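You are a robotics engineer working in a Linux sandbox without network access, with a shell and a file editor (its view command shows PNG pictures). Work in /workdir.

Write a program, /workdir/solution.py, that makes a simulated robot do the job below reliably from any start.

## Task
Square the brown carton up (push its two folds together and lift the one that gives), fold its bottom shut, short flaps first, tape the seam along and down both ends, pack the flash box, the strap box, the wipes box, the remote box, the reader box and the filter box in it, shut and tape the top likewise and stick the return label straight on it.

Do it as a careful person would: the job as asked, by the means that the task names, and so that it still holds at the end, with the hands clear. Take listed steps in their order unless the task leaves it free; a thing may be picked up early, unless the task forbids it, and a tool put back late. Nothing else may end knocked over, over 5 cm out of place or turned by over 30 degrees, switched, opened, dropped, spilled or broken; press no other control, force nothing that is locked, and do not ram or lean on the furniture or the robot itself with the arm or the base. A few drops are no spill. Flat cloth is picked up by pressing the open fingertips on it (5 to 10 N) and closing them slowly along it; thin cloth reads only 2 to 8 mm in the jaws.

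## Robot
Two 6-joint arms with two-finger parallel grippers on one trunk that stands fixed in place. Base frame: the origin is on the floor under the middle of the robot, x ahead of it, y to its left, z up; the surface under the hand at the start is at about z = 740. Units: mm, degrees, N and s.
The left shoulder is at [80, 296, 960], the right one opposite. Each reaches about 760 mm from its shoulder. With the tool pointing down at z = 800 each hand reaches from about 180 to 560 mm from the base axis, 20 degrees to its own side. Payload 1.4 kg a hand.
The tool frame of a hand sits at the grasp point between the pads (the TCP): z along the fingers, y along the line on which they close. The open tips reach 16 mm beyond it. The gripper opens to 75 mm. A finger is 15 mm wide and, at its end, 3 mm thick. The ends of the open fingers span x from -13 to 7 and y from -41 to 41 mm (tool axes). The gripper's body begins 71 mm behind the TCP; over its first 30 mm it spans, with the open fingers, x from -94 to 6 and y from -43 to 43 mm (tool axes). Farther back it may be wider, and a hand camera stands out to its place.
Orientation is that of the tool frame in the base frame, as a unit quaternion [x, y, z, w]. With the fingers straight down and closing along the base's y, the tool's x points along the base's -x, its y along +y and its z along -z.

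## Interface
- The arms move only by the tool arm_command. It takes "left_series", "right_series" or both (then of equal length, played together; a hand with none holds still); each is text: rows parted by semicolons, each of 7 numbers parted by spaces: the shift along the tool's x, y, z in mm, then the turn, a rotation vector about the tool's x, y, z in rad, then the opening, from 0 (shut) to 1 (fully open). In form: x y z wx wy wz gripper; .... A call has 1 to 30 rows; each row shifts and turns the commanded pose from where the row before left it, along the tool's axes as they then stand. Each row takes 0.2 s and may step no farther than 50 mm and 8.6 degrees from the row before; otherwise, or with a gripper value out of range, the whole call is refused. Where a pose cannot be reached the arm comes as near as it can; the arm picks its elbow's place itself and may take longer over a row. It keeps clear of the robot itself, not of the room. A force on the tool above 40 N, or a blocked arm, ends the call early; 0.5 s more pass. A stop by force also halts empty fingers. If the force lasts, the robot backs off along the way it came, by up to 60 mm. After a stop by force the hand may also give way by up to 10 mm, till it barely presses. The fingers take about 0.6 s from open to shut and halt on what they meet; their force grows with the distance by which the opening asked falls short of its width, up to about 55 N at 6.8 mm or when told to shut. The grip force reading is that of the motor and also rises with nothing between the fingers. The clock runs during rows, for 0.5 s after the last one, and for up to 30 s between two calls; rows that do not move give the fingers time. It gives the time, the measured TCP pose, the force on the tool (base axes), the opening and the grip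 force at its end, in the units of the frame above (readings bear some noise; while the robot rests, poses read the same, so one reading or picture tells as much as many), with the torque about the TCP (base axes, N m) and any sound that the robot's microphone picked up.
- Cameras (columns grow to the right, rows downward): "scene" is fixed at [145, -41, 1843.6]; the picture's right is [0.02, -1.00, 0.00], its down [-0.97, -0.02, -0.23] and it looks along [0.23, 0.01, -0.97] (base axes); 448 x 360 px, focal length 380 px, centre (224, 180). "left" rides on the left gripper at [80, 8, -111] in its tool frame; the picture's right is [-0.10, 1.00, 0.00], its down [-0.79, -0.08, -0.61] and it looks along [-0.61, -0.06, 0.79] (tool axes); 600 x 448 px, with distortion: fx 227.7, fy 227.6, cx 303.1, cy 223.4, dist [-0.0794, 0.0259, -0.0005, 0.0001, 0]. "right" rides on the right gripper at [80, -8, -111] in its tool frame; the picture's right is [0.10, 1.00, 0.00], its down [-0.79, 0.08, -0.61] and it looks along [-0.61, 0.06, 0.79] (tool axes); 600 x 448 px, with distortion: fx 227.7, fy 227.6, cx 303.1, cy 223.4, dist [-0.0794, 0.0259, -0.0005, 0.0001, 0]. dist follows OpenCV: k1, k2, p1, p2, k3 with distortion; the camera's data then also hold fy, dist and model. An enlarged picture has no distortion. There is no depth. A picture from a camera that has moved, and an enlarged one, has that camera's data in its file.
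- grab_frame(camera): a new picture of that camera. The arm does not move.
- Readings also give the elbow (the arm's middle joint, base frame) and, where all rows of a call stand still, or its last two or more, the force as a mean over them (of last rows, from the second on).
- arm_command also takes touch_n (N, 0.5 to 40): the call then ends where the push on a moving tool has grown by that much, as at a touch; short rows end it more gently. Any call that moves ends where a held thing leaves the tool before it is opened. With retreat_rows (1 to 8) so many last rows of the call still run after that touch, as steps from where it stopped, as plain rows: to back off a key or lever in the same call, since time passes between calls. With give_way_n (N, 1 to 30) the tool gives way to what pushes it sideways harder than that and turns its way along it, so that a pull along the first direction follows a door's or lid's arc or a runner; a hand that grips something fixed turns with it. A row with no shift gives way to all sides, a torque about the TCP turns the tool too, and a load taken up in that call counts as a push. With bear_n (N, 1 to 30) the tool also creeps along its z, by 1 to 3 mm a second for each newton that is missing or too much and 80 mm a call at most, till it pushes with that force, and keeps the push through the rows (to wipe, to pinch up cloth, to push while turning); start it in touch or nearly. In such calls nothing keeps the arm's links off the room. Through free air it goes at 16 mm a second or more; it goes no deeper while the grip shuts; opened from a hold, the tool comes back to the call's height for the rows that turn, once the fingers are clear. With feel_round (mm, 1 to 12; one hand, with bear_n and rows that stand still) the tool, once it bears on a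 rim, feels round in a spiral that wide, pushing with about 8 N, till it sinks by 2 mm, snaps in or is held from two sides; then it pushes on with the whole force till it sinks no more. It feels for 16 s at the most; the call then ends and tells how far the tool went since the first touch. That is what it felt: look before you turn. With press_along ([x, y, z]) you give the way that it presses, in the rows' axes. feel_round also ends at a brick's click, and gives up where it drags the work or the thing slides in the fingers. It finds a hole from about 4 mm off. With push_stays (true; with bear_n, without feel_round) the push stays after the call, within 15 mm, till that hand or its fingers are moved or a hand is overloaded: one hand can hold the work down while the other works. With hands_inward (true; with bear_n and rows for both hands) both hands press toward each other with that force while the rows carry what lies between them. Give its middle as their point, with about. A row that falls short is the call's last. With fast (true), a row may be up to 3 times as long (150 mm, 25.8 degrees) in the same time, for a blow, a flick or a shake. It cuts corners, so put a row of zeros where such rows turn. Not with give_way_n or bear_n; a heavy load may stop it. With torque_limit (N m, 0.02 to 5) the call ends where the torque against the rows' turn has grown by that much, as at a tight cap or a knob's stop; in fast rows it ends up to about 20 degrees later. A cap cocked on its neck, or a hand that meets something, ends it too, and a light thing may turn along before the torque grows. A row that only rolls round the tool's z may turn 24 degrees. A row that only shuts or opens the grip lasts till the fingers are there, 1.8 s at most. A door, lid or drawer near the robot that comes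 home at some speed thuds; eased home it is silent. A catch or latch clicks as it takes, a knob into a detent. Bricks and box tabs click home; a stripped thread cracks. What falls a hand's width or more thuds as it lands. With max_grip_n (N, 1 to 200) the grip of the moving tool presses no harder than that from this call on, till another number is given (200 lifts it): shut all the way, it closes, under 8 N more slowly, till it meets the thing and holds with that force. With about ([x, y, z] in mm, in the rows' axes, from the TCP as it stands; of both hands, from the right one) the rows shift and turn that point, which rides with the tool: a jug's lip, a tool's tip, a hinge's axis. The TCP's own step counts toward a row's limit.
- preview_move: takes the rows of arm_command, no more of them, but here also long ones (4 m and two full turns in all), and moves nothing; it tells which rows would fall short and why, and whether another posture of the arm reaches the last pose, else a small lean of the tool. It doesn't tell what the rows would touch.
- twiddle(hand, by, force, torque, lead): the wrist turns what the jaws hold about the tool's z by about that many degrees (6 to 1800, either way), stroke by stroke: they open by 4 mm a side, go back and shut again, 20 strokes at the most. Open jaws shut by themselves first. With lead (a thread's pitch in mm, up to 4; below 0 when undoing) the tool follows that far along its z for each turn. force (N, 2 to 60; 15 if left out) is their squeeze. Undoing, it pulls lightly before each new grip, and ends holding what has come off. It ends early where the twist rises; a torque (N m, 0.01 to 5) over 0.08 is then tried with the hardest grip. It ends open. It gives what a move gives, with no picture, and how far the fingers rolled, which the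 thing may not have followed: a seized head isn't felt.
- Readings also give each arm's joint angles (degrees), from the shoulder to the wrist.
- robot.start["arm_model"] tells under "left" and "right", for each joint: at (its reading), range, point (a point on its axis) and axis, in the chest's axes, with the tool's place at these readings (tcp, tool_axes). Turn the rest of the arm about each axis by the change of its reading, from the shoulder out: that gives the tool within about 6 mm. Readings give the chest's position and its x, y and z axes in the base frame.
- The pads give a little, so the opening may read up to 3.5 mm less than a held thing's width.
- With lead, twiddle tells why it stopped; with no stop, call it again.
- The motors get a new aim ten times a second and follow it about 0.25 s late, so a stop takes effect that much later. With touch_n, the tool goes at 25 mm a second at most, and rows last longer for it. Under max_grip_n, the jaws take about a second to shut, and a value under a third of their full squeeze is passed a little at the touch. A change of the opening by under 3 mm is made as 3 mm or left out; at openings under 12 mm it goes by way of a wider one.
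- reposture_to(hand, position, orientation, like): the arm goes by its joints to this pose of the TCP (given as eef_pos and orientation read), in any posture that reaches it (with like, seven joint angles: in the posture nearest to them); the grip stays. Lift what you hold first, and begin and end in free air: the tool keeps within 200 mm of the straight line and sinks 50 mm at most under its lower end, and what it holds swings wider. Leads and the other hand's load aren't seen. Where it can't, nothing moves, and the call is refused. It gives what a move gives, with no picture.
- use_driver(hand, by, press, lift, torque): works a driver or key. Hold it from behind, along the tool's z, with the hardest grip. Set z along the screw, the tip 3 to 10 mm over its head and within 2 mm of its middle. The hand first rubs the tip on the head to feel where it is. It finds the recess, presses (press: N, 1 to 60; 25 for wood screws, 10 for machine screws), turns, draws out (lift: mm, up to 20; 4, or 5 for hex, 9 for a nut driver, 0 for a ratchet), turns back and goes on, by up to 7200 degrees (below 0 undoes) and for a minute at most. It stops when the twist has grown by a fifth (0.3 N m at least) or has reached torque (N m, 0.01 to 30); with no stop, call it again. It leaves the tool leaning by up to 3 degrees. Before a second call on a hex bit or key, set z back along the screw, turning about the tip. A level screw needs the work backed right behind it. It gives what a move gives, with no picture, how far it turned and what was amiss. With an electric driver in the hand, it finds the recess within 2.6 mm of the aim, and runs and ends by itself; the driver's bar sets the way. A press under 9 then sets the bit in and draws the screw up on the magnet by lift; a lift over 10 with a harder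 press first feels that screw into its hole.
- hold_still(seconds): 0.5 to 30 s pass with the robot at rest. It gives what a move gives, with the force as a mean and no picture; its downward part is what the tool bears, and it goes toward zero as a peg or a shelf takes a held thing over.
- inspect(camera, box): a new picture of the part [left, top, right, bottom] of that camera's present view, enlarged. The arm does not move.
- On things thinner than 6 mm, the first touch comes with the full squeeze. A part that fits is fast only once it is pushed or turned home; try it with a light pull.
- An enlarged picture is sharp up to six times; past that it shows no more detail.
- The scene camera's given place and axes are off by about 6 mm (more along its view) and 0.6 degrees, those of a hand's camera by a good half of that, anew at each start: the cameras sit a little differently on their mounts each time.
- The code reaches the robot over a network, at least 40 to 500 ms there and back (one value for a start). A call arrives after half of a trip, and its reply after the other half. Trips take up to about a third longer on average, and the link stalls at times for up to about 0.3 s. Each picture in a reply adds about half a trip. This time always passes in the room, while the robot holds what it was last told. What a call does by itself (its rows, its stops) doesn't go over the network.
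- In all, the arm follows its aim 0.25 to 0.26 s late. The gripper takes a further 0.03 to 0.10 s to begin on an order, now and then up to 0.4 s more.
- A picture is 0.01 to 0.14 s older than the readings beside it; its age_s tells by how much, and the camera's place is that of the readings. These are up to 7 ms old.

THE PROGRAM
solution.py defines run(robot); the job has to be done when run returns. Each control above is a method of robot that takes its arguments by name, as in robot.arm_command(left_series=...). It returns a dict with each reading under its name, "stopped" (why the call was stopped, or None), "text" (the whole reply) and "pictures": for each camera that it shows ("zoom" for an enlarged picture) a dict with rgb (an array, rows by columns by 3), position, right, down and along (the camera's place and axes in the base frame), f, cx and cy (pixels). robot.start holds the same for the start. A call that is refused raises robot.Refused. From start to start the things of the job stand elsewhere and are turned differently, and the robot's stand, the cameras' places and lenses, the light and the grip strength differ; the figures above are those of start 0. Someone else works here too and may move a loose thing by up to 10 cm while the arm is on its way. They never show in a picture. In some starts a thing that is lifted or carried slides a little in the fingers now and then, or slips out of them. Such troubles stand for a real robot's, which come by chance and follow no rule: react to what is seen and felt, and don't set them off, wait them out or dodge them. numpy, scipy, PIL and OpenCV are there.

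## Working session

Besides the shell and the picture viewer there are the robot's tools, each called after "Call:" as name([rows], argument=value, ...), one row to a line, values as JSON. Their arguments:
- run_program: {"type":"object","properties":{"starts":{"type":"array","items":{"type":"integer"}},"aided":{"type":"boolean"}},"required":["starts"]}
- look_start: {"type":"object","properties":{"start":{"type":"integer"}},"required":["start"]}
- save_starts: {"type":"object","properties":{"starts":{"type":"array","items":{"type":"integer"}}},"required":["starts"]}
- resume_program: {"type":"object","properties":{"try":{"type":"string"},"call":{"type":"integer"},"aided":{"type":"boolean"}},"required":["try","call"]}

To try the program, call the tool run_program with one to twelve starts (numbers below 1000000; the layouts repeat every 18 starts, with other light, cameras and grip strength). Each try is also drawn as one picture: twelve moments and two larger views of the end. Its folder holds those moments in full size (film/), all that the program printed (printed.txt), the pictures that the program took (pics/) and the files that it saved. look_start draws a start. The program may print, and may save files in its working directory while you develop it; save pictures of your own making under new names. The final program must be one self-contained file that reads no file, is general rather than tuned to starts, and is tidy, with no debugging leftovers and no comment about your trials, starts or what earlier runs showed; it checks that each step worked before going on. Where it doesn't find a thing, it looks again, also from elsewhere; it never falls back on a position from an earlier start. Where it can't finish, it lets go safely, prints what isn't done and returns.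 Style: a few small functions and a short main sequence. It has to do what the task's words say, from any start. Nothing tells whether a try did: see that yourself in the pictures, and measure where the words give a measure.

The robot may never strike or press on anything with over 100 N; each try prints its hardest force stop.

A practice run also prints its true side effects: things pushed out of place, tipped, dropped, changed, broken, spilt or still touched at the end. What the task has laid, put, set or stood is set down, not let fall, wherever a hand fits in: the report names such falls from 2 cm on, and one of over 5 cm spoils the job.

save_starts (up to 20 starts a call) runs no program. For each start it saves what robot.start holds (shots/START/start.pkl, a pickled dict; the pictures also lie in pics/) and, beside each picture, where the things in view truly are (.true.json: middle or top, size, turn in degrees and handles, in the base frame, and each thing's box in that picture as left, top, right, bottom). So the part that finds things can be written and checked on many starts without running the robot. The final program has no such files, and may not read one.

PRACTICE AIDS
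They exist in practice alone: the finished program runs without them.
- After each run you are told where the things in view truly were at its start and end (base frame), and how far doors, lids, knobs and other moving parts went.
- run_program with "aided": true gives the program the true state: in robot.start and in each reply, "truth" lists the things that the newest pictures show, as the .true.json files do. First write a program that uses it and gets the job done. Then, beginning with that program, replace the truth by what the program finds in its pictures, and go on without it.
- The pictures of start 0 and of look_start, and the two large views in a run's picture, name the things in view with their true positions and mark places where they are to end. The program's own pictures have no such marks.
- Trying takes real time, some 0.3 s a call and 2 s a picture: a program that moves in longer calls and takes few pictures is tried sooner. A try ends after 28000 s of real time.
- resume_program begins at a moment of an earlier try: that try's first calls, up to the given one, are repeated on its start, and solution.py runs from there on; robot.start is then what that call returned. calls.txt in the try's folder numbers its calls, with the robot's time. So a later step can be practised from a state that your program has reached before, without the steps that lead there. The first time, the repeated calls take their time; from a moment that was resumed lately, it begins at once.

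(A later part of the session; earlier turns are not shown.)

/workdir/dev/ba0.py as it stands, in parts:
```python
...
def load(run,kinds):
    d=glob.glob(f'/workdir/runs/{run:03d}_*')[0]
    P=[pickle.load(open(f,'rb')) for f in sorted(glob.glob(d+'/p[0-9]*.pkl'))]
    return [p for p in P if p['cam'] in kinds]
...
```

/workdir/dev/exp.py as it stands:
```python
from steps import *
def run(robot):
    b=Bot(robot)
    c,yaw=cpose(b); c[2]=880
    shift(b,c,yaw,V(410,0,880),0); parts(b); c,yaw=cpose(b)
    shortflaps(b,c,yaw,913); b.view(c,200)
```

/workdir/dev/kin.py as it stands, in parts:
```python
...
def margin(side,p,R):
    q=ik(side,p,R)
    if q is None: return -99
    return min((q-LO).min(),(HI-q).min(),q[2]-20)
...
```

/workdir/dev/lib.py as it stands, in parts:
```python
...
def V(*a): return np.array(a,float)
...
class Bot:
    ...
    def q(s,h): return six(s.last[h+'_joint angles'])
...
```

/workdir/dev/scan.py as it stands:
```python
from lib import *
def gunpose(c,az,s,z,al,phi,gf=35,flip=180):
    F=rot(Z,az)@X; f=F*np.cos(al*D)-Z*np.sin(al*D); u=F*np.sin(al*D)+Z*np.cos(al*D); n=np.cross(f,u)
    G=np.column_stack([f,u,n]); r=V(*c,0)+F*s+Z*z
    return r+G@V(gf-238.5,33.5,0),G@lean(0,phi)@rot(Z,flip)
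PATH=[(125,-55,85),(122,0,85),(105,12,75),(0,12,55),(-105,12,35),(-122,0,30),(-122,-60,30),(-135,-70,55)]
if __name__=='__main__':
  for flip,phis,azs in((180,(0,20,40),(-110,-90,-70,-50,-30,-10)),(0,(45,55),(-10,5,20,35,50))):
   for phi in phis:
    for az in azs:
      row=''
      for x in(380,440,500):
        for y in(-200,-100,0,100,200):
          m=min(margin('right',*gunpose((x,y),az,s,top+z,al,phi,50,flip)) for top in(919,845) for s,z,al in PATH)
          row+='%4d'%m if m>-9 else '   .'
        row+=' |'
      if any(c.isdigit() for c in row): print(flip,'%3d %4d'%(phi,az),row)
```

View /workdir/pics/m.png

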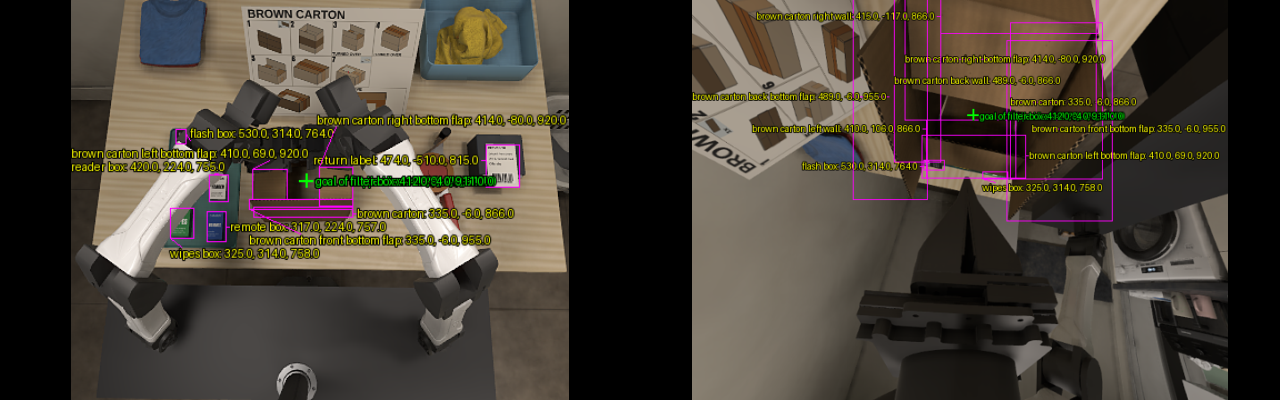

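```bash
cd /workdir/dev; cat > scan3.py <<'E'
from scan import *
def rng(c,az,s,z,phi,flip,gf=55):
    ok=[al for al in range(10,125,5) if margin('right',*gunpose(c,az,s,z,al,phi,gf,flip))>4]
    return '%3d-%3d'%(min(ok),max(ok)) if ok else '   -   '
for flip,phis,azs in((0,(35,48),(0,20,40,60)),(180,(0,20),(-70,-50,-35))):
  for phi in phis:
    for az in azs:
      for c in((400,-80),(400,30),(470,-80),(470,30)):
        print(flip,phi,'%4d'%az,c,' | '.join(' '.join(rng(c,az,s,top+z,phi,flip) for s,z in((122,-45),(110,12),(-110,12),(-122,-50))) for top in(917,841)))
E
python3 scan3.py
```

```text
0 35    0 (400, -80)  15- 85  10- 80  80-105  85-120 |  25- 90  15- 90  80-120  85-120
0 35    0 (400, 30)  10- 45  10- 45  15- 20    -    |  20- 45  15- 45    -       -   
0 35    0 (470, -80)  10- 75  10- 70  25-100  35-110 |  15- 80  10- 75  40-110  50-120
0 35    0 (470, 30)  10- 55  10- 55  15- 25  25- 25 |  15- 55  10- 55  25- 25    -   
0 35   20 (400, -80)  10- 70  10- 65  35- 65  10- 85 |  15- 75  10- 70  10- 90  10-105
0 35   20 (400, 30)  10- 70  10- 65  20- 95  35-105 |  15- 75  10- 75  35-105  45-115
0 35   20 (470, -80)  10- 60  10- 55  10- 65  10- 80 |  10- 65  10- 60  10- 80  10- 90
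0 35   20 (470, 30)  10- 60  10- 55  15- 85  25- 95 |  10- 65  10- 60  25- 95  35-100
0 35   40 (400, -80)  15- 45  10- 35    -       -    |  15- 55  10- 50    -     10- 50
0 35   40 (400, 30)  10- 55  10- 50  20- 50  10- 70 |  10- 60  10- 55  10- 75  10- 85
0 35   40 (470, -80)  10- 35  15- 20    -       -    |  10- 40  10- 35    -       -   
0 35   40 (470, 30)  10- 40  10- 40  20- 40  10- 55 |  10- 45  10- 45  10- 60  10- 75
0 35   60 (400, -80)    -       -       -       -    |    -       -       -       -   
0 35   60 (400, 30)    -       -       -       -    |  20- 30    -       -       -   
0 35   60 (470, -80)    -       -       -       -    |    -       -       -       -   
0 35   60 (470, 30)    -       -       -       -    |    -       -       -       -   
0 48    0 (400, -80)  15- 80  10- 75  80- 95  85-110 |  25- 90  15- 85  80-110  85-120
0 48    0 (400, 30)  10- 45  10- 40  10- 10    -    |  20- 45  15- 40    -       -   
0 48    0 (470, -80)  10- 70  10- 70  20- 90  30-100 |  20- 75  15- 75  35-105  45-115
0 48    0 (470, 30)  10- 65  10- 60  10- 20  20- 20 |  15- 65  10- 60  20- 20    -   
0 48   20 (400, -80)  10- 70  10- 65  30- 70  10- 85 |  15- 75  10- 75  10- 90  10-105
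0 48   20 (400, 30)  10- 70  10- 65  20- 85  30-100 |  15- 75  10- 70  35-100  45-110
0 48   20 (470, -80)  10- 60  10- 60  10- 70  10- 80 |  10- 65  10- 65  20- 85  30- 95
0 48   20 (470, 30)  10- 60  10- 55  20- 80  30- 90 |  10- 65  10- 60  30- 90  35-100
0 48   40 (400, -80)  10- 55  10- 50    -       -    |  10- 65  10- 60    -     10- 80
0 48   40 (400, 30)  10- 60  10- 55  10- 65  10- 75 |  10- 65  10- 60  10- 80  10- 90
0 48   40 (470, -80)  10- 50  10- 45    -       -    |  10- 55  10- 50  30- 45  10- 70
0 48   40 (470, 30)  10- 45  10- 45  10- 55  10- 70 |  10- 50  10- 50  10- 70  10- 80
0 48   60 (400, -80)  25- 25    -       -       -    |  15- 45  25- 30    -       -   
0 48   60 (400, 30)  10- 45  10- 40    -       -    |  10- 50  10- 45    -     20- 60
0 48   60 (470, -80)    -       -       -       -    |    -       -       -       -   
0 48   60 (470, 30)  10- 30  10- 25    -       -    |  10- 35  10- 35    -       -   
180 0  -70 (400, -80)  15-120  10-120  10-120  10-120 |  45-120  20-120  10-120  10-115
180 0  -70 (400, 30)  10-120  10-120  10-120  10-120 |  15-120  10-120  10-120  10-120
180 0  -70 (470, -80)  10-120  10-120  10-120  10-120 |  35-120  15-120  10-120  10-120
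180 0  -70 (470, 30)  10-120  10-120  10-120  15-120 |  10-120  10-120  10-120  20-120
180 0  -50 (400, -80)  20-120  10-120  10-120  10-120 |  45-120  30-120  10-120  30-115
180 0  -50 (400, 30)  10-120  10-120  10-120  10-120 |  35-120  15-120  10-120  10-120
180 0  -50 (470, -80)  15-120  10-120  10-120  10-120 |  40-120  25-120  10-120  25-120
180 0  -50 (470, 30)  10-120  10-120  10-120  10-120 |  25-120  10-120  10-120  10-120
180 0  -35 (400, -80)  25-120  10-120  10-120  20-120 |  45-120  30-120  25-120  50-120
180 0  -35 (400, 30)  15-120  10-120  10-120  10-120 |  40-120  20-120  10-120  20-120
180 0  -35 (470, -80)  20-120  10-120  10-120  20-120 |  40-120  25-120  25-120  50-120
180 0  -35 (470, 30)  10-120  10-120  10-120  10-120 |  30-120  15-120  10-120  20-120
180 20  -70 (400, -80)  10-120  10-120  10-120  10-120 |  10-120  10-120  10-120  10-120
180 20  -70 (400, 30)  10-120  10-120  60-120  55-120 |  10-120  10-120  45-120  45-120
180 20  -70 (470, -80)  10-120  10-120  10-120  10-120 |  10-120  10-120  10-120  10-120
180 20  -70 (470, 30)  10-120  10-120  65-120  55-120 |  10-120  10-120  50-120  50-120
180 20  -50 (400, -80)  10-120  10-120  10-120  10-120 |  25-120  15-120  10-120  10-120
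180 20  -50 (400, 30)  10-120  10-120  10-120  10-120 |  10-120  10-120  10-120  10-120
180 20  -50 (470, -80)  10-120  10-120  10-120  10-120 |  20-120  10-120  10-120  10-120
180 20  -50 (470, 30)  10-120  10-120  10-120  10-120 |  10-120  10-120  10-120  10-120
180 20  -35 (400, -80)  15-120  10-120  10-120  10-120 |  30-120  20-120  10-120  15-120
180 20  -35 (400, 30)  10-120  10-120  10-120  10-120 |  20-120  10-120  10-120  10-120
180 20  -35 (470, -80)  10-110  10-105  10-120  10-120 |  25-120  15-115  10-120  15-120
180 20  -35 (470, 30)  10-115  10-105  10-120  10-120 |  15-120  10-120  10-120  10-120
```

```bash
cd /workdir/dev; cat > lay.py <<'E'
import json,glob
for n in range(18):
    T={}
    for f in sorted(glob.glob(f'../shots/{n}/pics/*.true.json')):
        for t in json.load(open(f))['things']: T[t['name']]=t
    g=lambda k:'%4d %4d %4d'%(*T[k].get('centre',T[k].get('top'))[:2],T[k]['yaw']) if k in T else '     ?        '
    print('%2d'%n,' | '.join(g(k) for k in('loan tray','brown carton','red tape gun','return label')))
E
python3 lay.py; cat > scan3.py <<'E'
from scan import *
def good(p,R):
    w=p-R@V(43.9,0,166.4); q=ik('right',p,R)
    return q is not None and margin('right',p,R)>4 and q[2]<165 and (w[2]>950 or w[0]>215)
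def rng(c,az,s,z,phi,flip,gf=50):
    ok=[al for al in range(10,125,5) if good(*gunpose(c,az,s,z,al,phi,gf,flip))]
    return '%3d-%3d'%(min(ok),max(ok)) if ok else '   -   '
for phi in (-20,0):
    for az in (-90,-75,-60):
      for c in((400,-50),(400,50),(400,150),(460,-50),(460,50),(460,150)):
        print(phi,'%4d'%az,'%4d%4d'%c,' | '.join(' '.join(rng(c,az,s,top+z,phi,180) for s,z in((122,-45),(110,12),(-110,12),(-122,-50))) for top in(917,841)))
E
python3 scan3.py
```

```text
 0  425  270  -90 |  400    5  -90 |      ?         |  474 -510  -90
 1  397  374  -94 |  300  104  -57 |      ?         |  478 -452  -93
 2  405  314  -89 |  422   66 -112 |      ?         |  491 -486  -99
 3      ?         |  500  205  -90 |  525 -155   10 |  574 -310  -90
 4  499  296  -86 |  455   44  -73 |      ?         |  566 -476  -99
 5  393  324  -90 |  319   81  -70 |      ?         |  446 -467 -104
 6  495  236  -94 |  424  -20  -99 |      ?         |  549 -546  -94
 7      ?         |  409  137  -89 |      ?         |  541 -407  -89
 8  490  368  -93 |  405  108  -97 |      ?         |  484 -455  -90
 9      ?         |  542   69 -105 |      ?         |  607 -470  -84
10  475  470  -90 |  409  175  -71 |  501 -142   24 |  575 -346 -118
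11      ?         |  514  215  -68 |  514 -129    7 |  624 -329  -89
12      ?         |  397   62  -71 |      ?         |  550 -477 -111
13  410  374  -91 |  394  127  -93 |      ?         |  513 -462  -56
14  525  320  -90 |      ?         |  497 -290   10 |  617 -485  -82
15  381  372  -93 |  391  107  -99 |      ?         |  363 -450  -80
16  453  323  -85 |  500   48  -92 |      ?         |  540 -485  -71
17  421  418  -86 |  371  156  -94 |      ?         |  423 -415  -67
-20  -90  400 -50    -     10-105  10- 75  10- 60 |    -       -     10- 55  10- 45
-20  -90  400  50  10- 35  10-100  40- 85  45- 75 |    -     10- 30  40- 70  45- 65
-20  -90  400 150  10- 55  10- 75  85- 95  85- 90 |  10- 35  10- 50  80- 90  85- 85
-20  -90  460 -50  10- 15  10-120  10-100  10- 75 |    -       -     10- 65  10- 55
-20  -90  460  50  10- 55  10-115  50-100  55- 85 |  10- 20  10- 45  50- 85  55- 75
-20  -90  460 150  10- 70  10-100  90-110  90-105 |  10- 45  10- 65  85-100  90- 95
-20  -75  400 -50    -     10-120  10-110  20- 60 |    -       -     25- 50    -   
-20  -75  400  50  10- 35  10-120  10-105  20- 80 |    -     10- 15  25- 70  55- 60
-20  -75  400 150  10- 70  10-120  60-115  60-100 |  10- 30  10- 60  55- 95  60- 85
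-20  -75  460 -50    -     10-120  10-120  10- 75 |    -       -     10- 65  10- 40
-20  -75  460  50  10- 80  10-120  10-120  10- 95 |    -     10- 50  10- 85  20- 70
-20  -75  460 150  10- 95  10-120  65-120  65-115 |  10- 45  10- 80  60-110  65- 95
-20  -60  400 -50    -     10-120  10-120  20- 45 |    -       -     25- 25    -   
-20  -60  400  50  50- 70  10-120  10-120  20- 80 |    -       -     25- 70    -   
-20  -60  400 150  10-100  10-120  10-120  20-110 |  10- 15  10- 75  25-100  55- 80
-20  -60  460 -50    -     10-120  10-120  20- 70 |    -       -     25- 45    -   
-20  -60  460  50  10-105  10-120  10-120  20-100 |    -     10- 55  25- 85  55- 55
-20  -60  460 150  10-120  10-120  20-120  25-120 |  10- 45  10-110  25-120  55- 95
0  -90  400 -50  10-115  10-120  15-120  20-120 |  15- 85  10-110  15-120  20-120
0  -90  400  50  10-120  10-120  65-120  60-120 |  10-105  10-120  55-120  55-120
0  -90  400 150  10-120  10-120  90-120  85-120 |  10-120  10-120  85-120  85-120
0  -90  460 -50  10-120  10-120  30-120  30-120 |  10-115  10-120  25-120  30-120
0  -90  460  50  10-120  10-120  70-120  65-120 |  10-120  10-120  60-120  65-120
0  -90  460 150  10-120  15-120  95-120  90-120 |  10-120  15-120  90-120  90-120
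0  -75  400 -50  15-120  10-120  10-120  15-120 |  35-120  20-120  20-120  35-120
0  -75  400  50  15-120  10-120  35-120  35-120 |  20-120  20-120  30-120  35-120
0  -75  400 150  15-120  10-120  75-120  70-120 |  20-120  20-120  65-120  65-120
0  -75  460 -50  10-120  10-120  10-120  15-120 |  25-120  10-120  20-120  25-120
0  -75  460  50  10-120  10-120  45-120  40-120 |  10-120  10-120  35-120  40-120
0  -75  460 150  10-120  10-120  80-120  75-120 |  10-120  10-120  75-120  70-120
0  -60  400 -50  15-120  10-120  10-120  15-120 |  45-120  20-120  20-120  35-115
0  -60  400  50  15-120  10-120  10-120  15-120 |  25-120  20-120  20-120  35-120
0  -60  400 150  15-120  10-120  50-120  45-120 |  25-120  20-120  40-120  45-120
0  -60  460 -50  10-120  10-120  10-120  15-120 |  35-120  15-120  20-120  35-120
0  -60  460  50  10-120  10-120  10-120  15-120 |  10-120  10-120  20-120  35-120
0  -60  460 150  10-120  10-120  55-120  50-120 |  10-120  10-120  45-120  45-120
```

View /workdir/pics/all0.png

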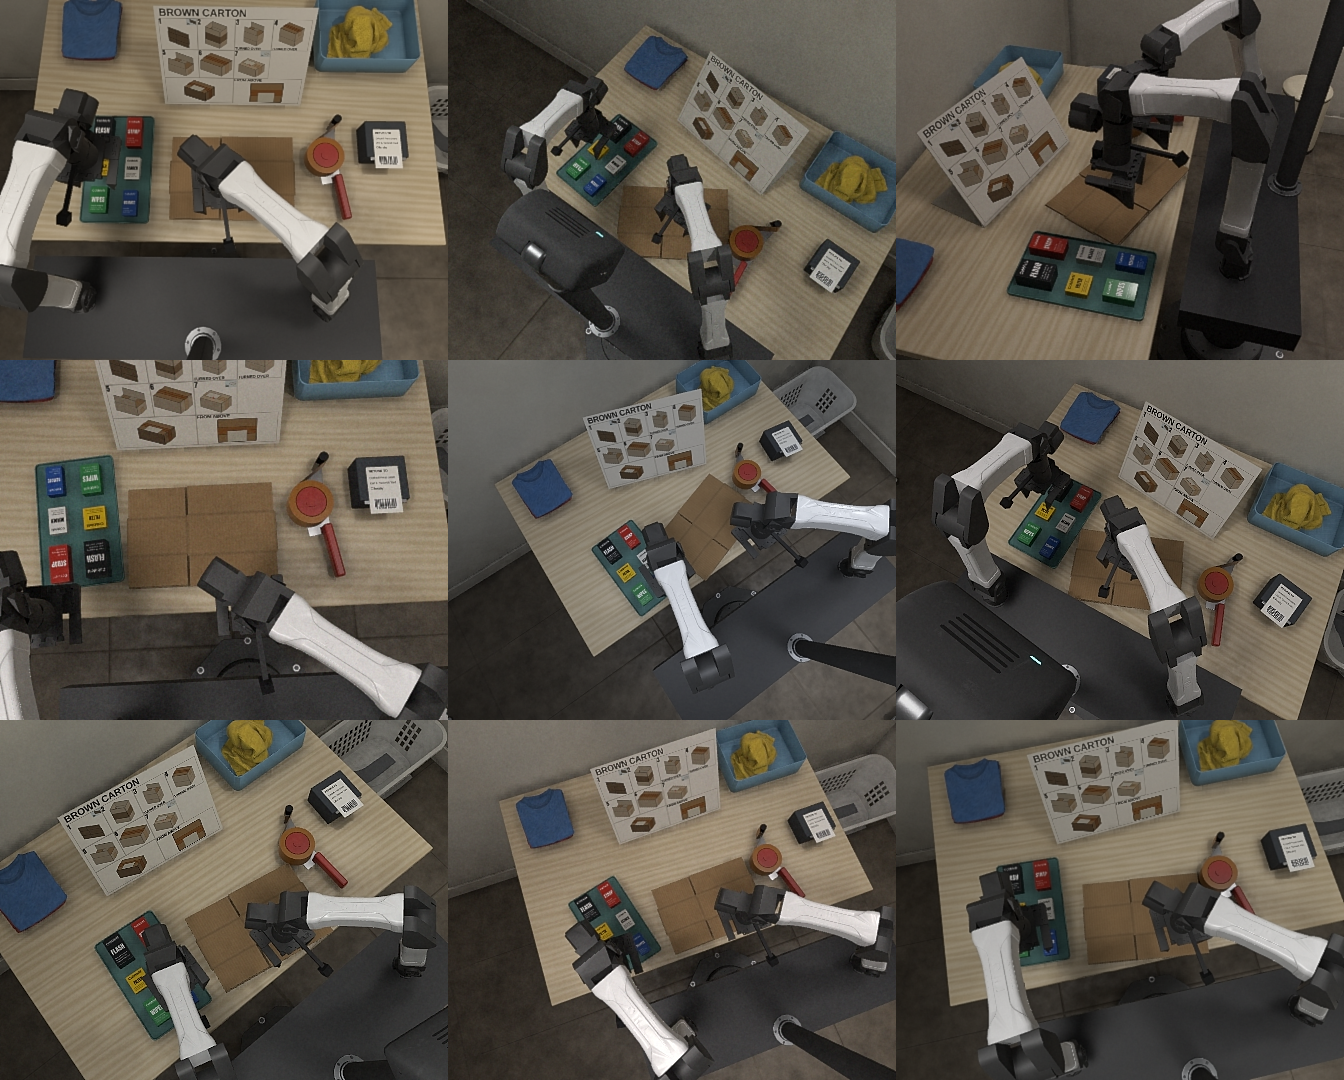

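```bash
cd /workdir; ls; ls dev tools; wc -l dev/*.py; cat solution.py
```

```text
dev
pics
runs
shots
solution.py
start0
tools
dev:
M7.pkl
M7b.pkl
X7.pkl
__pycache__
ba0.py
ba1.py
ba2.py
ba3.py
cal0.pkl
cal1.pkl
cal11.pkl
cal2.pkl
cal3.pkl
calib.py
chk.py
chk2.py
exp.py
kin.py
lay.py
lib.py
look.py
okq.pkl
pick_poses.py
scan.py
scan2.py
scan3.py
steps.py

tools:
fe
l
mont.py
pm.py
   45 dev/ba0.py
   41 dev/ba1.py
   44 dev/ba2.py
   35 dev/ba3.py
   74 dev/calib.py
   15 dev/chk.py
   21 dev/chk2.py
    6 dev/exp.py
   57 dev/kin.py
    7 dev/lay.py
  259 dev/lib.py
   14 dev/look.py
   48 dev/pick_poses.py
   17 dev/scan.py
   20 dev/scan2.py
   11 dev/scan3.py
   74 dev/steps.py
  788 total
import sys; sys.path.insert(0,'/workdir/dev')
import exp
def run(robot): exp.run(robot)
```

```bash
cd /workdir; cat dev/kin.py dev/lib.py
```

```text
import numpy as np
from scipy.spatial.transform import Rotation as Rot
D=np.pi/180
def unit(v):
    v=np.asarray(v,float); return v/np.linalg.norm(v)
def rot(axis,deg):
    return Rot.from_rotvec(unit(axis)*deg*D).as_matrix()
X,Y,Z=np.eye(3)
DOWN=np.diag([-1.,1,-1])
LO=np.array([-148,-88,2,-88,2,-118.]);HI=np.array([173,118,175,88,178,118.])
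def base(side): return np.array([60.,300. if side=='left' else -300.,960.])
def fk(side,q,links=False):
    s=1 if side=='left' else -1
    az=-s*q[0]*D
    r=np.array([np.cos(az),np.sin(az),0]); t=np.array([-np.sin(az),np.cos(az),0])
    d=lambda a: r*np.sin(a*D)+Z*np.cos(a*D)
    sh=base(side)+20*r
    el=sh+264*d(q[1])
    a=q[1]+q[2]
    wr=el+245*d(a)+60*d(a-90)
    a+=q[3]
    w=wr+73.9*d(a)
    n=d(a-90)
    R=np.column_stack([-n,t,d(a)])
    R=rot(n*s,q[4]-90)@R
    R=R@rot(Z,-s*q[5])
    p=w+R@np.array([43.9,0,166.4])
    if links: return [sh,el,wr,w,w+R[:,2]*95,p]
    return p,R
def ik(side,p,R):
    """joint angles (deg), unclipped; None when out of reach"""
    s=1 if side=='left' else -1
    w=p-R@np.array([43.9,0,166.4])-base(side)
    az=np.arctan2(w[1],w[0])
    r=np.array([np.cos(az),np.sin(az),0]); t=np.array([-np.sin(az),np.cos(az),0])
    z=R[:,2]
    a=np.arctan2(z@r,z[2])/D
    if a<-60: a+=360
    d=lambda a: r*np.sin(a*D)+Z*np.cos(a*D)
    q5=90+s*np.arcsin(np.clip(z@t,-1,1))/D
    n=d(a-90)
    R0=rot(n*s,q5-90)@np.column_stack([-n,t,d(a)])
    M=R0.T@R
    q6=-s*np.arctan2(M[1,0],M[0,0])/D
    v=w-73.9*d(a)-20*r
    u,h=v@r,v[2]; L=np.hypot(u,h); F=np.hypot(245,60)
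    c=(L*L-264**2-F*F)/(2*264*F)
    if abs(c)>1: return None
    e=np.arccos(c)
    q2=(np.arctan2(u,h)-np.arctan2(F*np.sin(e),264+F*np.cos(e)))/D
    q3=e/D+np.arctan2(60,245)/D
    return np.array([-s*az/D,q2,q3,a-q2-q3,q5,q6])
def margin(side,p,R):
    q=ik(side,p,R)
    if q is None: return -99
    return min((q-LO).min(),(HI-q).min(),q[2]-20)
def six(q7): return np.array([q7[i] for i in (0,1,3,4,5,6)])
import numpy as np, pickle, os, sys, re, glob, copy
from kin import *
np.set_printoptions(precision=1,suppress=True,linewidth=200)
def V(*a): return np.array(a,float)
def frame(z,y=None,x=None):
    z=unit(z)
    if y is not None:
        x=unit(np.cross(y,z))
    else:
        x=unit(np.asarray(x,float)-z*(z@np.asarray(x,float)))
    return np.column_stack([x,np.cross(z,x),z])
def rv(R): return Rot.from_matrix(R).as_rotvec()
class Bot:
    def __init__(s,robot,cal=None):
        s.cal=cal or dict(scene=np.zeros(6),left=np.zeros(12),right=np.zeros(12)); s.raw={}
        s.r=robot; s.last=dict(robot.start); s.cmd={}; s.grip={}; s.pics=[]; s.logf=open('log.txt','w'); s.truth={}
        s.n=0; s.load={'left':[],'right':[]}; s.push={'left':None,'right':None}; s.mem={}; s.stf=open('state.pk','wb')
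        if s.last.get('t',0)>0 and s.restore(): return
        if 'left_eef_pos' not in s.last: s.call('hold_still',seconds=0.5)
        for h in('left','right'):
            s.sync(h); w=s.last[h+'_gripper_width']
            s.grip[h]=0. if s.last[h+'_grip_force']>8 else w/75.
    KEEP='cal raw cmd grip load push mem n truth'.split()
    def snap(s):
        pickle.dump(((s.last['t'],s.last['left_eef_pos'],s.last['right_eef_pos']),{k:getattr(s,k) for k in s.KEEP}),s.stf); s.stf.flush()
    def restore(s):
        key=(s.last['t'],s.last['left_eef_pos'],s.last['right_eef_pos'])
        for f in sorted(glob.glob('/workdir/runs/*/state.pk'),reverse=True):
            got=None
            with open(f,'rb') as fh:
                try:
                    while 1:
                        k,st=pickle.load(fh)
                        if abs(k[0]-key[0])<.25 and np.abs(np.r_[k[1],k[2]]-np.r_[key[1],key[2]]).max()<1.5 and (not os.path.exists('/workdir/dev/from') or open('/workdir/dev/from').read().strip() in f): got=st
                except EOFError: pass
            if got: s.__dict__.update(got); s.log('resumed from',f,s.n); return True
        raise SystemExit('NO STATE FOUND')
    def hold(s,t=.5,tag='hold',hs=()):
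        s.call('hold_still',seconds=t); s.report(tag,hs)
    def anchor(s,h):
        p,R=s.toraw(h,*s.cmd[h]); q=list(s.last[h+'_joint angles'])
        s.call('reposture_to',hand=h,position=[float(v) for v in p],orientation=[float(v) for v in Rot.from_matrix(R).as_quat()],like=q); s.raw[h]=(p,R); s.report('anchor',[h])
    def log(s,*a):
        print(*a,file=s.logf,flush=True)
    def call(s,name,**k):
        r=getattr(s.r,name)(**k); s.n+=1
        if 't' in r: s.last=r
        if 'truth' in r:
            for t in r['truth']: s.truth[t['name']]=t
        return r
    def read(s,h): return np.array(s.last[h+'_eef_pos']),Rot.from_quat(s.last[h+'_orientation']).as_matrix()
    def pose(s,h):
        p,R=s.read(h); p0,R0=fk(h,s.q(h)); p1,R1=truefk(s.cal,h,s.q(h))
        return p+p1-p0,R1@R0.T@R
    def sync(s,h): s.cmd[h]=s.pose(h); s.raw[h]=s.read(h)
    def toraw(s,h,p,R,push=None):
        q=ik(h,p-s.cal.get('shift',0),R)
        if q is None:
            raise RuntimeError(f'OUT OF REACH {h} {p}')
        tq=sum((torques(h,q,at,-Z*w) for w,at in s.load[h]),np.zeros(6))
        if push is not None: tq-=torques(h,q,push[1],push[0])
        q=q-s.cal[h][6:]-sag(h,q)-tq/KP/D
        if ((q<LO+1).any() or (q>HI-1).any()) and getattr(s,'clipn',-1)!=s.n: s.log('CLIPPED',h,q); s.clipn=s.n
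        return fk(h,np.clip(q,LO+1,HI-1))
    def q(s,h): return six(s.last[h+'_joint angles'])
    def F(s,h): return np.array(s.last[h+'_wrist_force'])
    def width(s,h): return s.last[h+'_gripper_width']
    def report(s,tag,hs):
        s.snap()
        for h in hs:
            p,R=s.pose(h)
            extra={k:v for k,v in s.last.items() if not k.startswith(('left','right','chest')) and k not in('t','text','stopped','pictures','truth') and not k.startswith('stop')}
            s.log(f"#{s.n} t={s.last['t']} {tag} {h[0]} tip{p+R@TIP} e{p-s.cmd[h][0]} r{rv(R@s.cmd[h][1].T)/D} F{s.F(h)} w{s.width(h)} q{np.round(s.q(h)).astype(int)}",(s.last['stopped'] or '').replace('stopped in ','').split('; the commanded pose now lies on the row')[0].replace('the force on the tool changed by as much as was asked','TOUCH').split(' (the readings are')[0],extra or '')
    def play(s,paths,tag='',**opt):
        """paths: hand -> list of (p,R,g), one per row"""
        n=max(len(v) for v in paths.values())
        for i in range(0,n,30):
            k={}; seen={h:[(s.raw[h],s.cmd[h])] for h in paths}
            for h,path in paths.items():
                p0,R0=s.raw[h]; rows=[]
                for j in range(i,min(n,i+30)):
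                    pt,Rt,g,*pu=path[min(j,len(path)-1)]; s.push[h]=pu[0] if pu else None; p,R=s.toraw(h,pt,Rt,s.push[h]); seen[h].append(((p,R),(pt,Rt)))
                    rows.append(' '.join('%.3f'%v for v in R0.T@(p-p0))+' '+' '.join('%.5f'%v for v in rv(R0.T@R))+' %.3f'%g)
                    p0,R0=p,R
                s.cmd[h]=(pt,Rt); s.raw[h]=(p0,R0); s.grip[h]=g; k[h+'_series']=';'.join(rows)
            idle={h:s.read(h) for h in s.cmd if h not in paths}
            r=s.call('arm_command',**k,**opt)
            if r['stopped']:
                s.raw.update(idle)
                m=re.search(r'in row (\d+)',r['stopped'])
                for h in paths:
                    if m and "row's line" in r['stopped']:
                        n1=int(m[1]); (a,ta),(c,tc)=seen[h][n1-1:n1+1]; d=c[0]-a[0]; u=(s.read(h)[0]-a[0])@d/max(d@d,1e-6)
                        s.raw[h]=(a[0]+u*d,c[1]); s.cmd[h]=(ta[0]+u*(tc[0]-ta[0]),tc[1])
                    else: s.sync(h)
            short=[h for h in paths if any(k.startswith(h+' hand out of reach') for k in r)]
            for h in short:
                s.log('SHORT',h,[v for k,v in r.items() if k.startswith(h+' hand out of reach')])
                if not r['stopped']: s.anchor(h)
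            s.report(tag,paths)
            if r['stopped']: return r['stopped']
    def line(s,h,way,step=30,turn=7):
        p0,R0=s.cmd[h]; g0=s.grip[h]; out=[]; u0=s.push[h]
        for w in way:
            p,R,g,u=(list(w)+[None]*3)[:4]
            p=p0 if p is None else np.asarray(p,float); R=R0 if R is None else R; g=g0 if g is None else g
            r=rv(R0.T@R); F0=u0[0] if u0 else V(0,0,0); F1=u[0] if u else V(0,0,0); at=(u or u0 or (0,TIP))[1]
            n=int(max(1,np.ceil(np.linalg.norm(p-p0)/step),np.ceil(np.linalg.norm(r)/D/turn+np.linalg.norm(F1-F0)/3)))
            out+=[(p0+(p-p0)*k/n,R0@Rot.from_rotvec(r*k/n).as_matrix(),g,(F0+(F1-F0)*k/n,at)) for k in range(1,n+1)]
            p0,R0,g0,u0=p,R,g,u
        return out
    def go(s,h,*way,step=30,turn=7,tag='',**opt): return s.play({h:s.line(h,way,step,turn)},tag,**opt)
    def move(s,h,p=None,R=None,g=None,step=30,turn=7,tag='',**opt):
        return s.play({h:s.line(h,[(p,R,g)],step,turn)},tag,**opt)
    def by(s,h,d,**k): return s.move(h,s.cmd[h][0]+np.asarray(d,float),**k)
    def both(s,l,r,step=30,turn=7,tag='',**opt):
        """l and r: equally many way points, reached together"""
        out={'left':[],'right':[]}; keep=copy.deepcopy((s.cmd,s.grip,s.push))
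        for pair in zip(l,r):
            segs={h:s.line(h,[w],step,turn) for h,w in zip(out,pair)}; n=max(len(v) for v in segs.values())
            for h,w in zip(out,pair):
                f=len(segs[h])/n*1.0001
                seg=segs[h] if len(segs[h])==n else s.even(h,segs[h][-1],n)
                out[h]+=seg; s.cmd[h]=seg[-1][:2]; s.grip[h]=seg[-1][2]; s.push[h]=seg[-1][3]
        s.cmd,s.grip,s.push=keep
        return s.play(out,tag,**opt)
    def even(s,h,w,n):
        p0,R0=s.cmd[h]; p,R,g,(F1,at)=w; r=rv(R0.T@R); F0=s.push[h][0] if s.push[h] else V(0,0,0)
        return [(p0+(p-p0)*k/n,R0@Rot.from_rotvec(r*k/n).as_matrix(),g,(F0+(F1-F0)*k/n,at)) for k in range(1,n+1)]
    def jline(s,h,p,R,g=None):
        q0=ik(h,*s.cmd[h]); q1=ik(h,np.asarray(p,float),R)
        if margin(h,np.asarray(p,float),R)<0: s.log('UNREACHABLE',h,p,q1)
        n=int(np.abs(q1-q0).max()/5)+2
        return s.line(h,[(*fk(h,q0+(q1-q0)*k/n),g) for k in range(1,n+1)],45,8)
    def jmove(s,h,p,R,g=None,tag='j'): return s.play({h:s.jline(h,p,R,g)},tag)
    def grab(s,cam):
        pic=s.call('grab_frame',camera=cam)['pictures'][cam]; return s.keep(cam,pic)
    def zoom(s,cam,box):
        pic=s.call('inspect',camera=cam,box=[int(v) for v in box])['pictures']['zoom']; return s.keep(cam+'z',pic)
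    def keep(s,cam,pic):
        h=None if cam.startswith('scene') else cam.rstrip('z')
        pic=dict(pic,cam=cam,hand=h,q=h and s.q(h),n=s.n,state={k:v for k,v in s.last.items() if k not in('pictures','text','truth')},truth=dict(s.truth),poses={a:s.pose(a) for a in s.cmd})
        out=dict(fixed(s.cal,pic),raw={k:pic[k] for k in('position','right','down','along')})
        pickle.dump(out,open(f'p{s.n:03d}_{cam}.pkl','wb')); return out
    def view(s,p,r=200):
        c=s.r.start['pictures']['scene'] if 'scene' in s.r.start.get('pictures',{}) else getattr(s,'scene',None)
        if c is None: c=s.scene=s.grab('scene')
        u,v=project(c,p); d=r*c['f']/np.linalg.norm(p-c['position'])
        return s.zoom('scene',[max(0,u-d*1.24),max(0,v-d),min(448,u+d*1.24),min(360,v+d)])
def project(c,P):
    d=np.asarray(P,float)-c['position']; z=d@c['along']; x=d@c['right']/z; y=d@c['down']/z
    if 'dist' in c:
        k1,k2,p1,p2,k3=c['dist']; r=x*x+y*y; f=1+k1*r+k2*r*r+k3*r**3
        x,y=x*f+2*p1*x*y+p2*(r+2*x*x),y*f+p1*(r+2*y*y)+2*p2*x*y
    return np.stack([c['cx']+c['f']*x,c['cy']+c.get('fy',c['f'])*y],-1)
def ray(c,uv):
    uv=np.asarray(uv,float); x=(uv[...,0]-c['cx'])/c['f']; y=(uv[...,1]-c['cy'])/c.get('fy',c['f'])
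    if 'dist' in c:
        k1,k2,p1,p2,k3=c['dist']; x0,y0=x,y
        for _ in range(12):
            r=x*x+y*y; f=1+k1*r+k2*r*r+k3*r**3
            x,y=(x0-2*p1*x*y-p2*(r+2*x*x))/f,(y0-p1*(r+2*y*y)-2*p2*x*y)/f
    return x[...,None]*c['right']+y[...,None]*c['down']+c['along']
def onz(c,uv,z):
    d=ray(c,uv); return c['position']+d*((z-c['position'][2])/d[...,2])[...,None]
def sag(h,q):
    """how far (deg) the joints give under the arm's own weight"""
    sh,el,wr,w,m,_=fk(h,q,True); s=1 if h=='left' else -1
    t=np.cross(Z,unit((sh-base(h)))); n=np.cross(t,unit(w-wr))*-1
    loads=[(1.4,(sh+el)/2),(1.,(el+wr)/2),(.45,(wr+w)/2),(.4,.6*w+.4*m),(.7,m)]
    tq=lambda at,axis,k: sum(np.cross(p-at,-Z*kg*9.81e-3)@axis for kg,p in loads[k:])
    return V(0,.035*tq(sh,t,0),0,.3*tq(wr,t,2),.3*tq(w,n*s,3),0)
def truefk(cal,h,q):
    p,R=fk(h,q+cal[h][6:]+sag(h,q)); return p+cal.get('shift',0),R
def camfix(cal,c):
    """true place of a picture's camera and the turn that corrects its axes"""
    h=c['hand']
    if not h: return c['position']+cal['scene'][:3]+cal.get('shift',0),Rot.from_rotvec(cal['scene'][3:]*D).as_matrix()
    p0,R0=fk(h,c['q']); p1,R1=truefk(cal,h,c['q'])
    return p1+R1@(R0.T@(c['position']-p0)+cal[h][:3]),R1@Rot.from_rotvec(cal[h][3:6]*D).as_matrix()@R0.T
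def fixed(cal,c):
    p,R=camfix(cal,c); return dict(c,position=p,right=R@c['right'],down=R@c['down'],along=R@c['along'])

def cal3():
    c=pickle.load(open('/workdir/dev/cal3.pkl','rb')); c['shift']=V(-1,0,6); return c

KP=V(80,80,80,10,10,10)
def torques(h,q,at,F):
    """joint torques (N m) of the force F (base axes) on the tool's point at"""
    p,R=fk(h,q); out=[]
    for e in np.eye(6):
        p1,R1=fk(h,q+e*.01); out.append((p1-p+(R1-R)@at)@F/(.01*D)/1000)
    return np.array(out)
TIP=V(-2,0,17)
def tip(p,R,g=None,F=None,at=TIP):
    """way point that puts the tool's point at on p, pushing with F"""
    return (np.asarray(p,float)-R@at,R,g)+(((np.asarray(F,float),at),) if F is not None else ())
def carton(b,cam='scene'):
    b.truth={k:v for k,v in b.truth.items() if 'carton' not in k}; b.grab(cam); T=b.truth
    c=T.get('brown carton',{})
    b.log('   CARTON',c.get('centre'),c.get('yaw'),c.get('tilt'),' '.join(''.join(w[0] for w in k.split()[2:])+'=%.0f'%v['now'] for k,v in sorted(T.items()) if 'now' in v))
def calof(n): return pickle.load(open(f'/workdir/dev/cal{n}.pkl','rb'))
def lean(side,fwd=0,yaw=0):
    """tool down, its top leaning to the left by side and its tip forward by fwd"""
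    return rot(Z,yaw)@rot(X,-side)@rot(Y,-fwd)@DOWN
def tipat(b,h,at=TIP):
    p,R=b.pose(h); return p+R@at
def tipzoom(b,h,r=50):
    return b.zoom(h,[303-r*1.33,205-r,303+r*1.33,205+r])
def zoomat(b,h,P,r=40):
    p,R=b.pose(h); s=1 if h=='left' else -1
    c=dict(position=p+R@V(80,8*s,-111),right=R@unit(V(-.1*s,1,0)),down=R@unit(V(-.79,-.08*s,-.61)),along=R@unit(V(-.61,-.06*s,.79)),f=227.7,cx=303,cy=223,dist=[-0.0794,0.0259,0,0,0])
    u,v=project(c,P); u=np.clip(u,r*1.33,600-r*1.33); v=np.clip(v,r,448-r)
    return b.zoom(h,[u-r*1.33,v-r,u+r*1.33,v+r])
def wall(b):
    T=b.truth
    for n,f in(('left',lambda a:a),('right',lambda a:a),('back',lambda a:180-a)):
        if f'brown carton {n} wall' in T: return f(T[f'brown carton {n} wall']['now'])
    return 0

def preview(b,h,poses):
    p0,R0=b.raw[h]; rows=[]
    for p,R in poses:
        rows.append(' '.join('%.3f'%v for v in R0.T@(p-p0))+' '+' '.join('%.5f'%v for v in rv(R0.T@R))+' %.3f'%b.grip[h]); p0,R0=p,R
    return b.call('preview_move',**{h+'_series':';'.join(rows)})

ROLLER=V(238.5,-33.5,0)
def gunaxes(az,al,roll=0):
    F=rot(Z,az)@X; f=F*np.cos(al*D)-Z*np.sin(al*D); u=F*np.sin(al*D)+Z*np.cos(al*D)
    return rot(F,roll)@np.column_stack([f,u,np.cross(f,u)])
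def gunway(b,P,G,F=None,g=0):
    """way point that puts the roller's middle at P with gun axes G"""
    at,M=b.mem['gun']; return tip(P,G@M.T,g,F,at)
def gunnow(b):
    at,M=b.mem['gun']; p,R=b.pose('right'); return p+R@at,R@M
def gun(b,cam='scene'):
    b.truth.pop('red tape gun',None); b.grab(cam); t=b.truth.get('red tape gun',{})
    P,G=gunnow(b) if 'gun' in b.mem else (V(0,0,0),np.eye(3))
    b.log('   GUN',t.get('centre'),t.get('yaw'),t.get('tilt'),t.get('handles'),'| mine',P+G@(V(94,17,0)-ROLLER),P-G@ROLLER,'roller',P,'al %.0f'%(np.arctan2(-G[2,0],G[2,1])/D),[k for k in b.truth if 'tape' in k and k!='red tape gun'])
def aim(h,C,P,up=Z):
    """tool pose that puts the hand's camera at C looking at P"""
    s=1 if h=='left' else -1
    M=np.column_stack([unit(V(-.1*s,1,0)),unit(V(-.79,-.08*s,-.61)),unit(V(-.61,-.06*s,.79))])
    z=unit(P-C); x=unit(np.cross(z,up)); A=np.column_stack([x,np.cross(z,x),z]); R=Rot.from_matrix(A@M.T).as_matrix()
    return C-R@V(80,8*s,-111),R
def lookpose(h,P,d,dist=260,zmin=800,keep=130):
    """a reachable pose whose camera sees P from about the direction d, the fingers off to the side"""
    rng=np.random.default_rng(0); best=(9e9,None); s=1 if h=='left' else -1
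    for _ in range(6000):
        q=rng.uniform(LO+8,HI-8); q[0]=rng.uniform(-40,80); q[1]=rng.uniform(-20,80); q[2]=rng.uniform(30,160)
        p,R=fk(h,q); C=p+R@V(80,8*s,-111); v=R.T@unit(P-C)
        if min(p[2],C[2]-30)<zmin or min(p[0],C[0])<230 or np.linalg.norm(p-P)<keep or v@unit(V(-.3,0,.95))<.8 or v[0]<-.5: continue
        c=np.linalg.norm(C-P-unit(d)*dist)
        if c<best[0]: best=(c,(p,R))
    return best[1]
def peek(b,h,P,d,r=60,**k):
    b.jmove(h,*lookpose(h,P,d,**k),1); b.hold(.5); return zoomat(b,h,P,r)
def parts(b):
    carton(b); b.log('     ',' '.join(''.join(w[0] for w in k.split()[2:])+str(V(*v['centre'])) for k,v in b.truth.items() if k.endswith('wall')))
```

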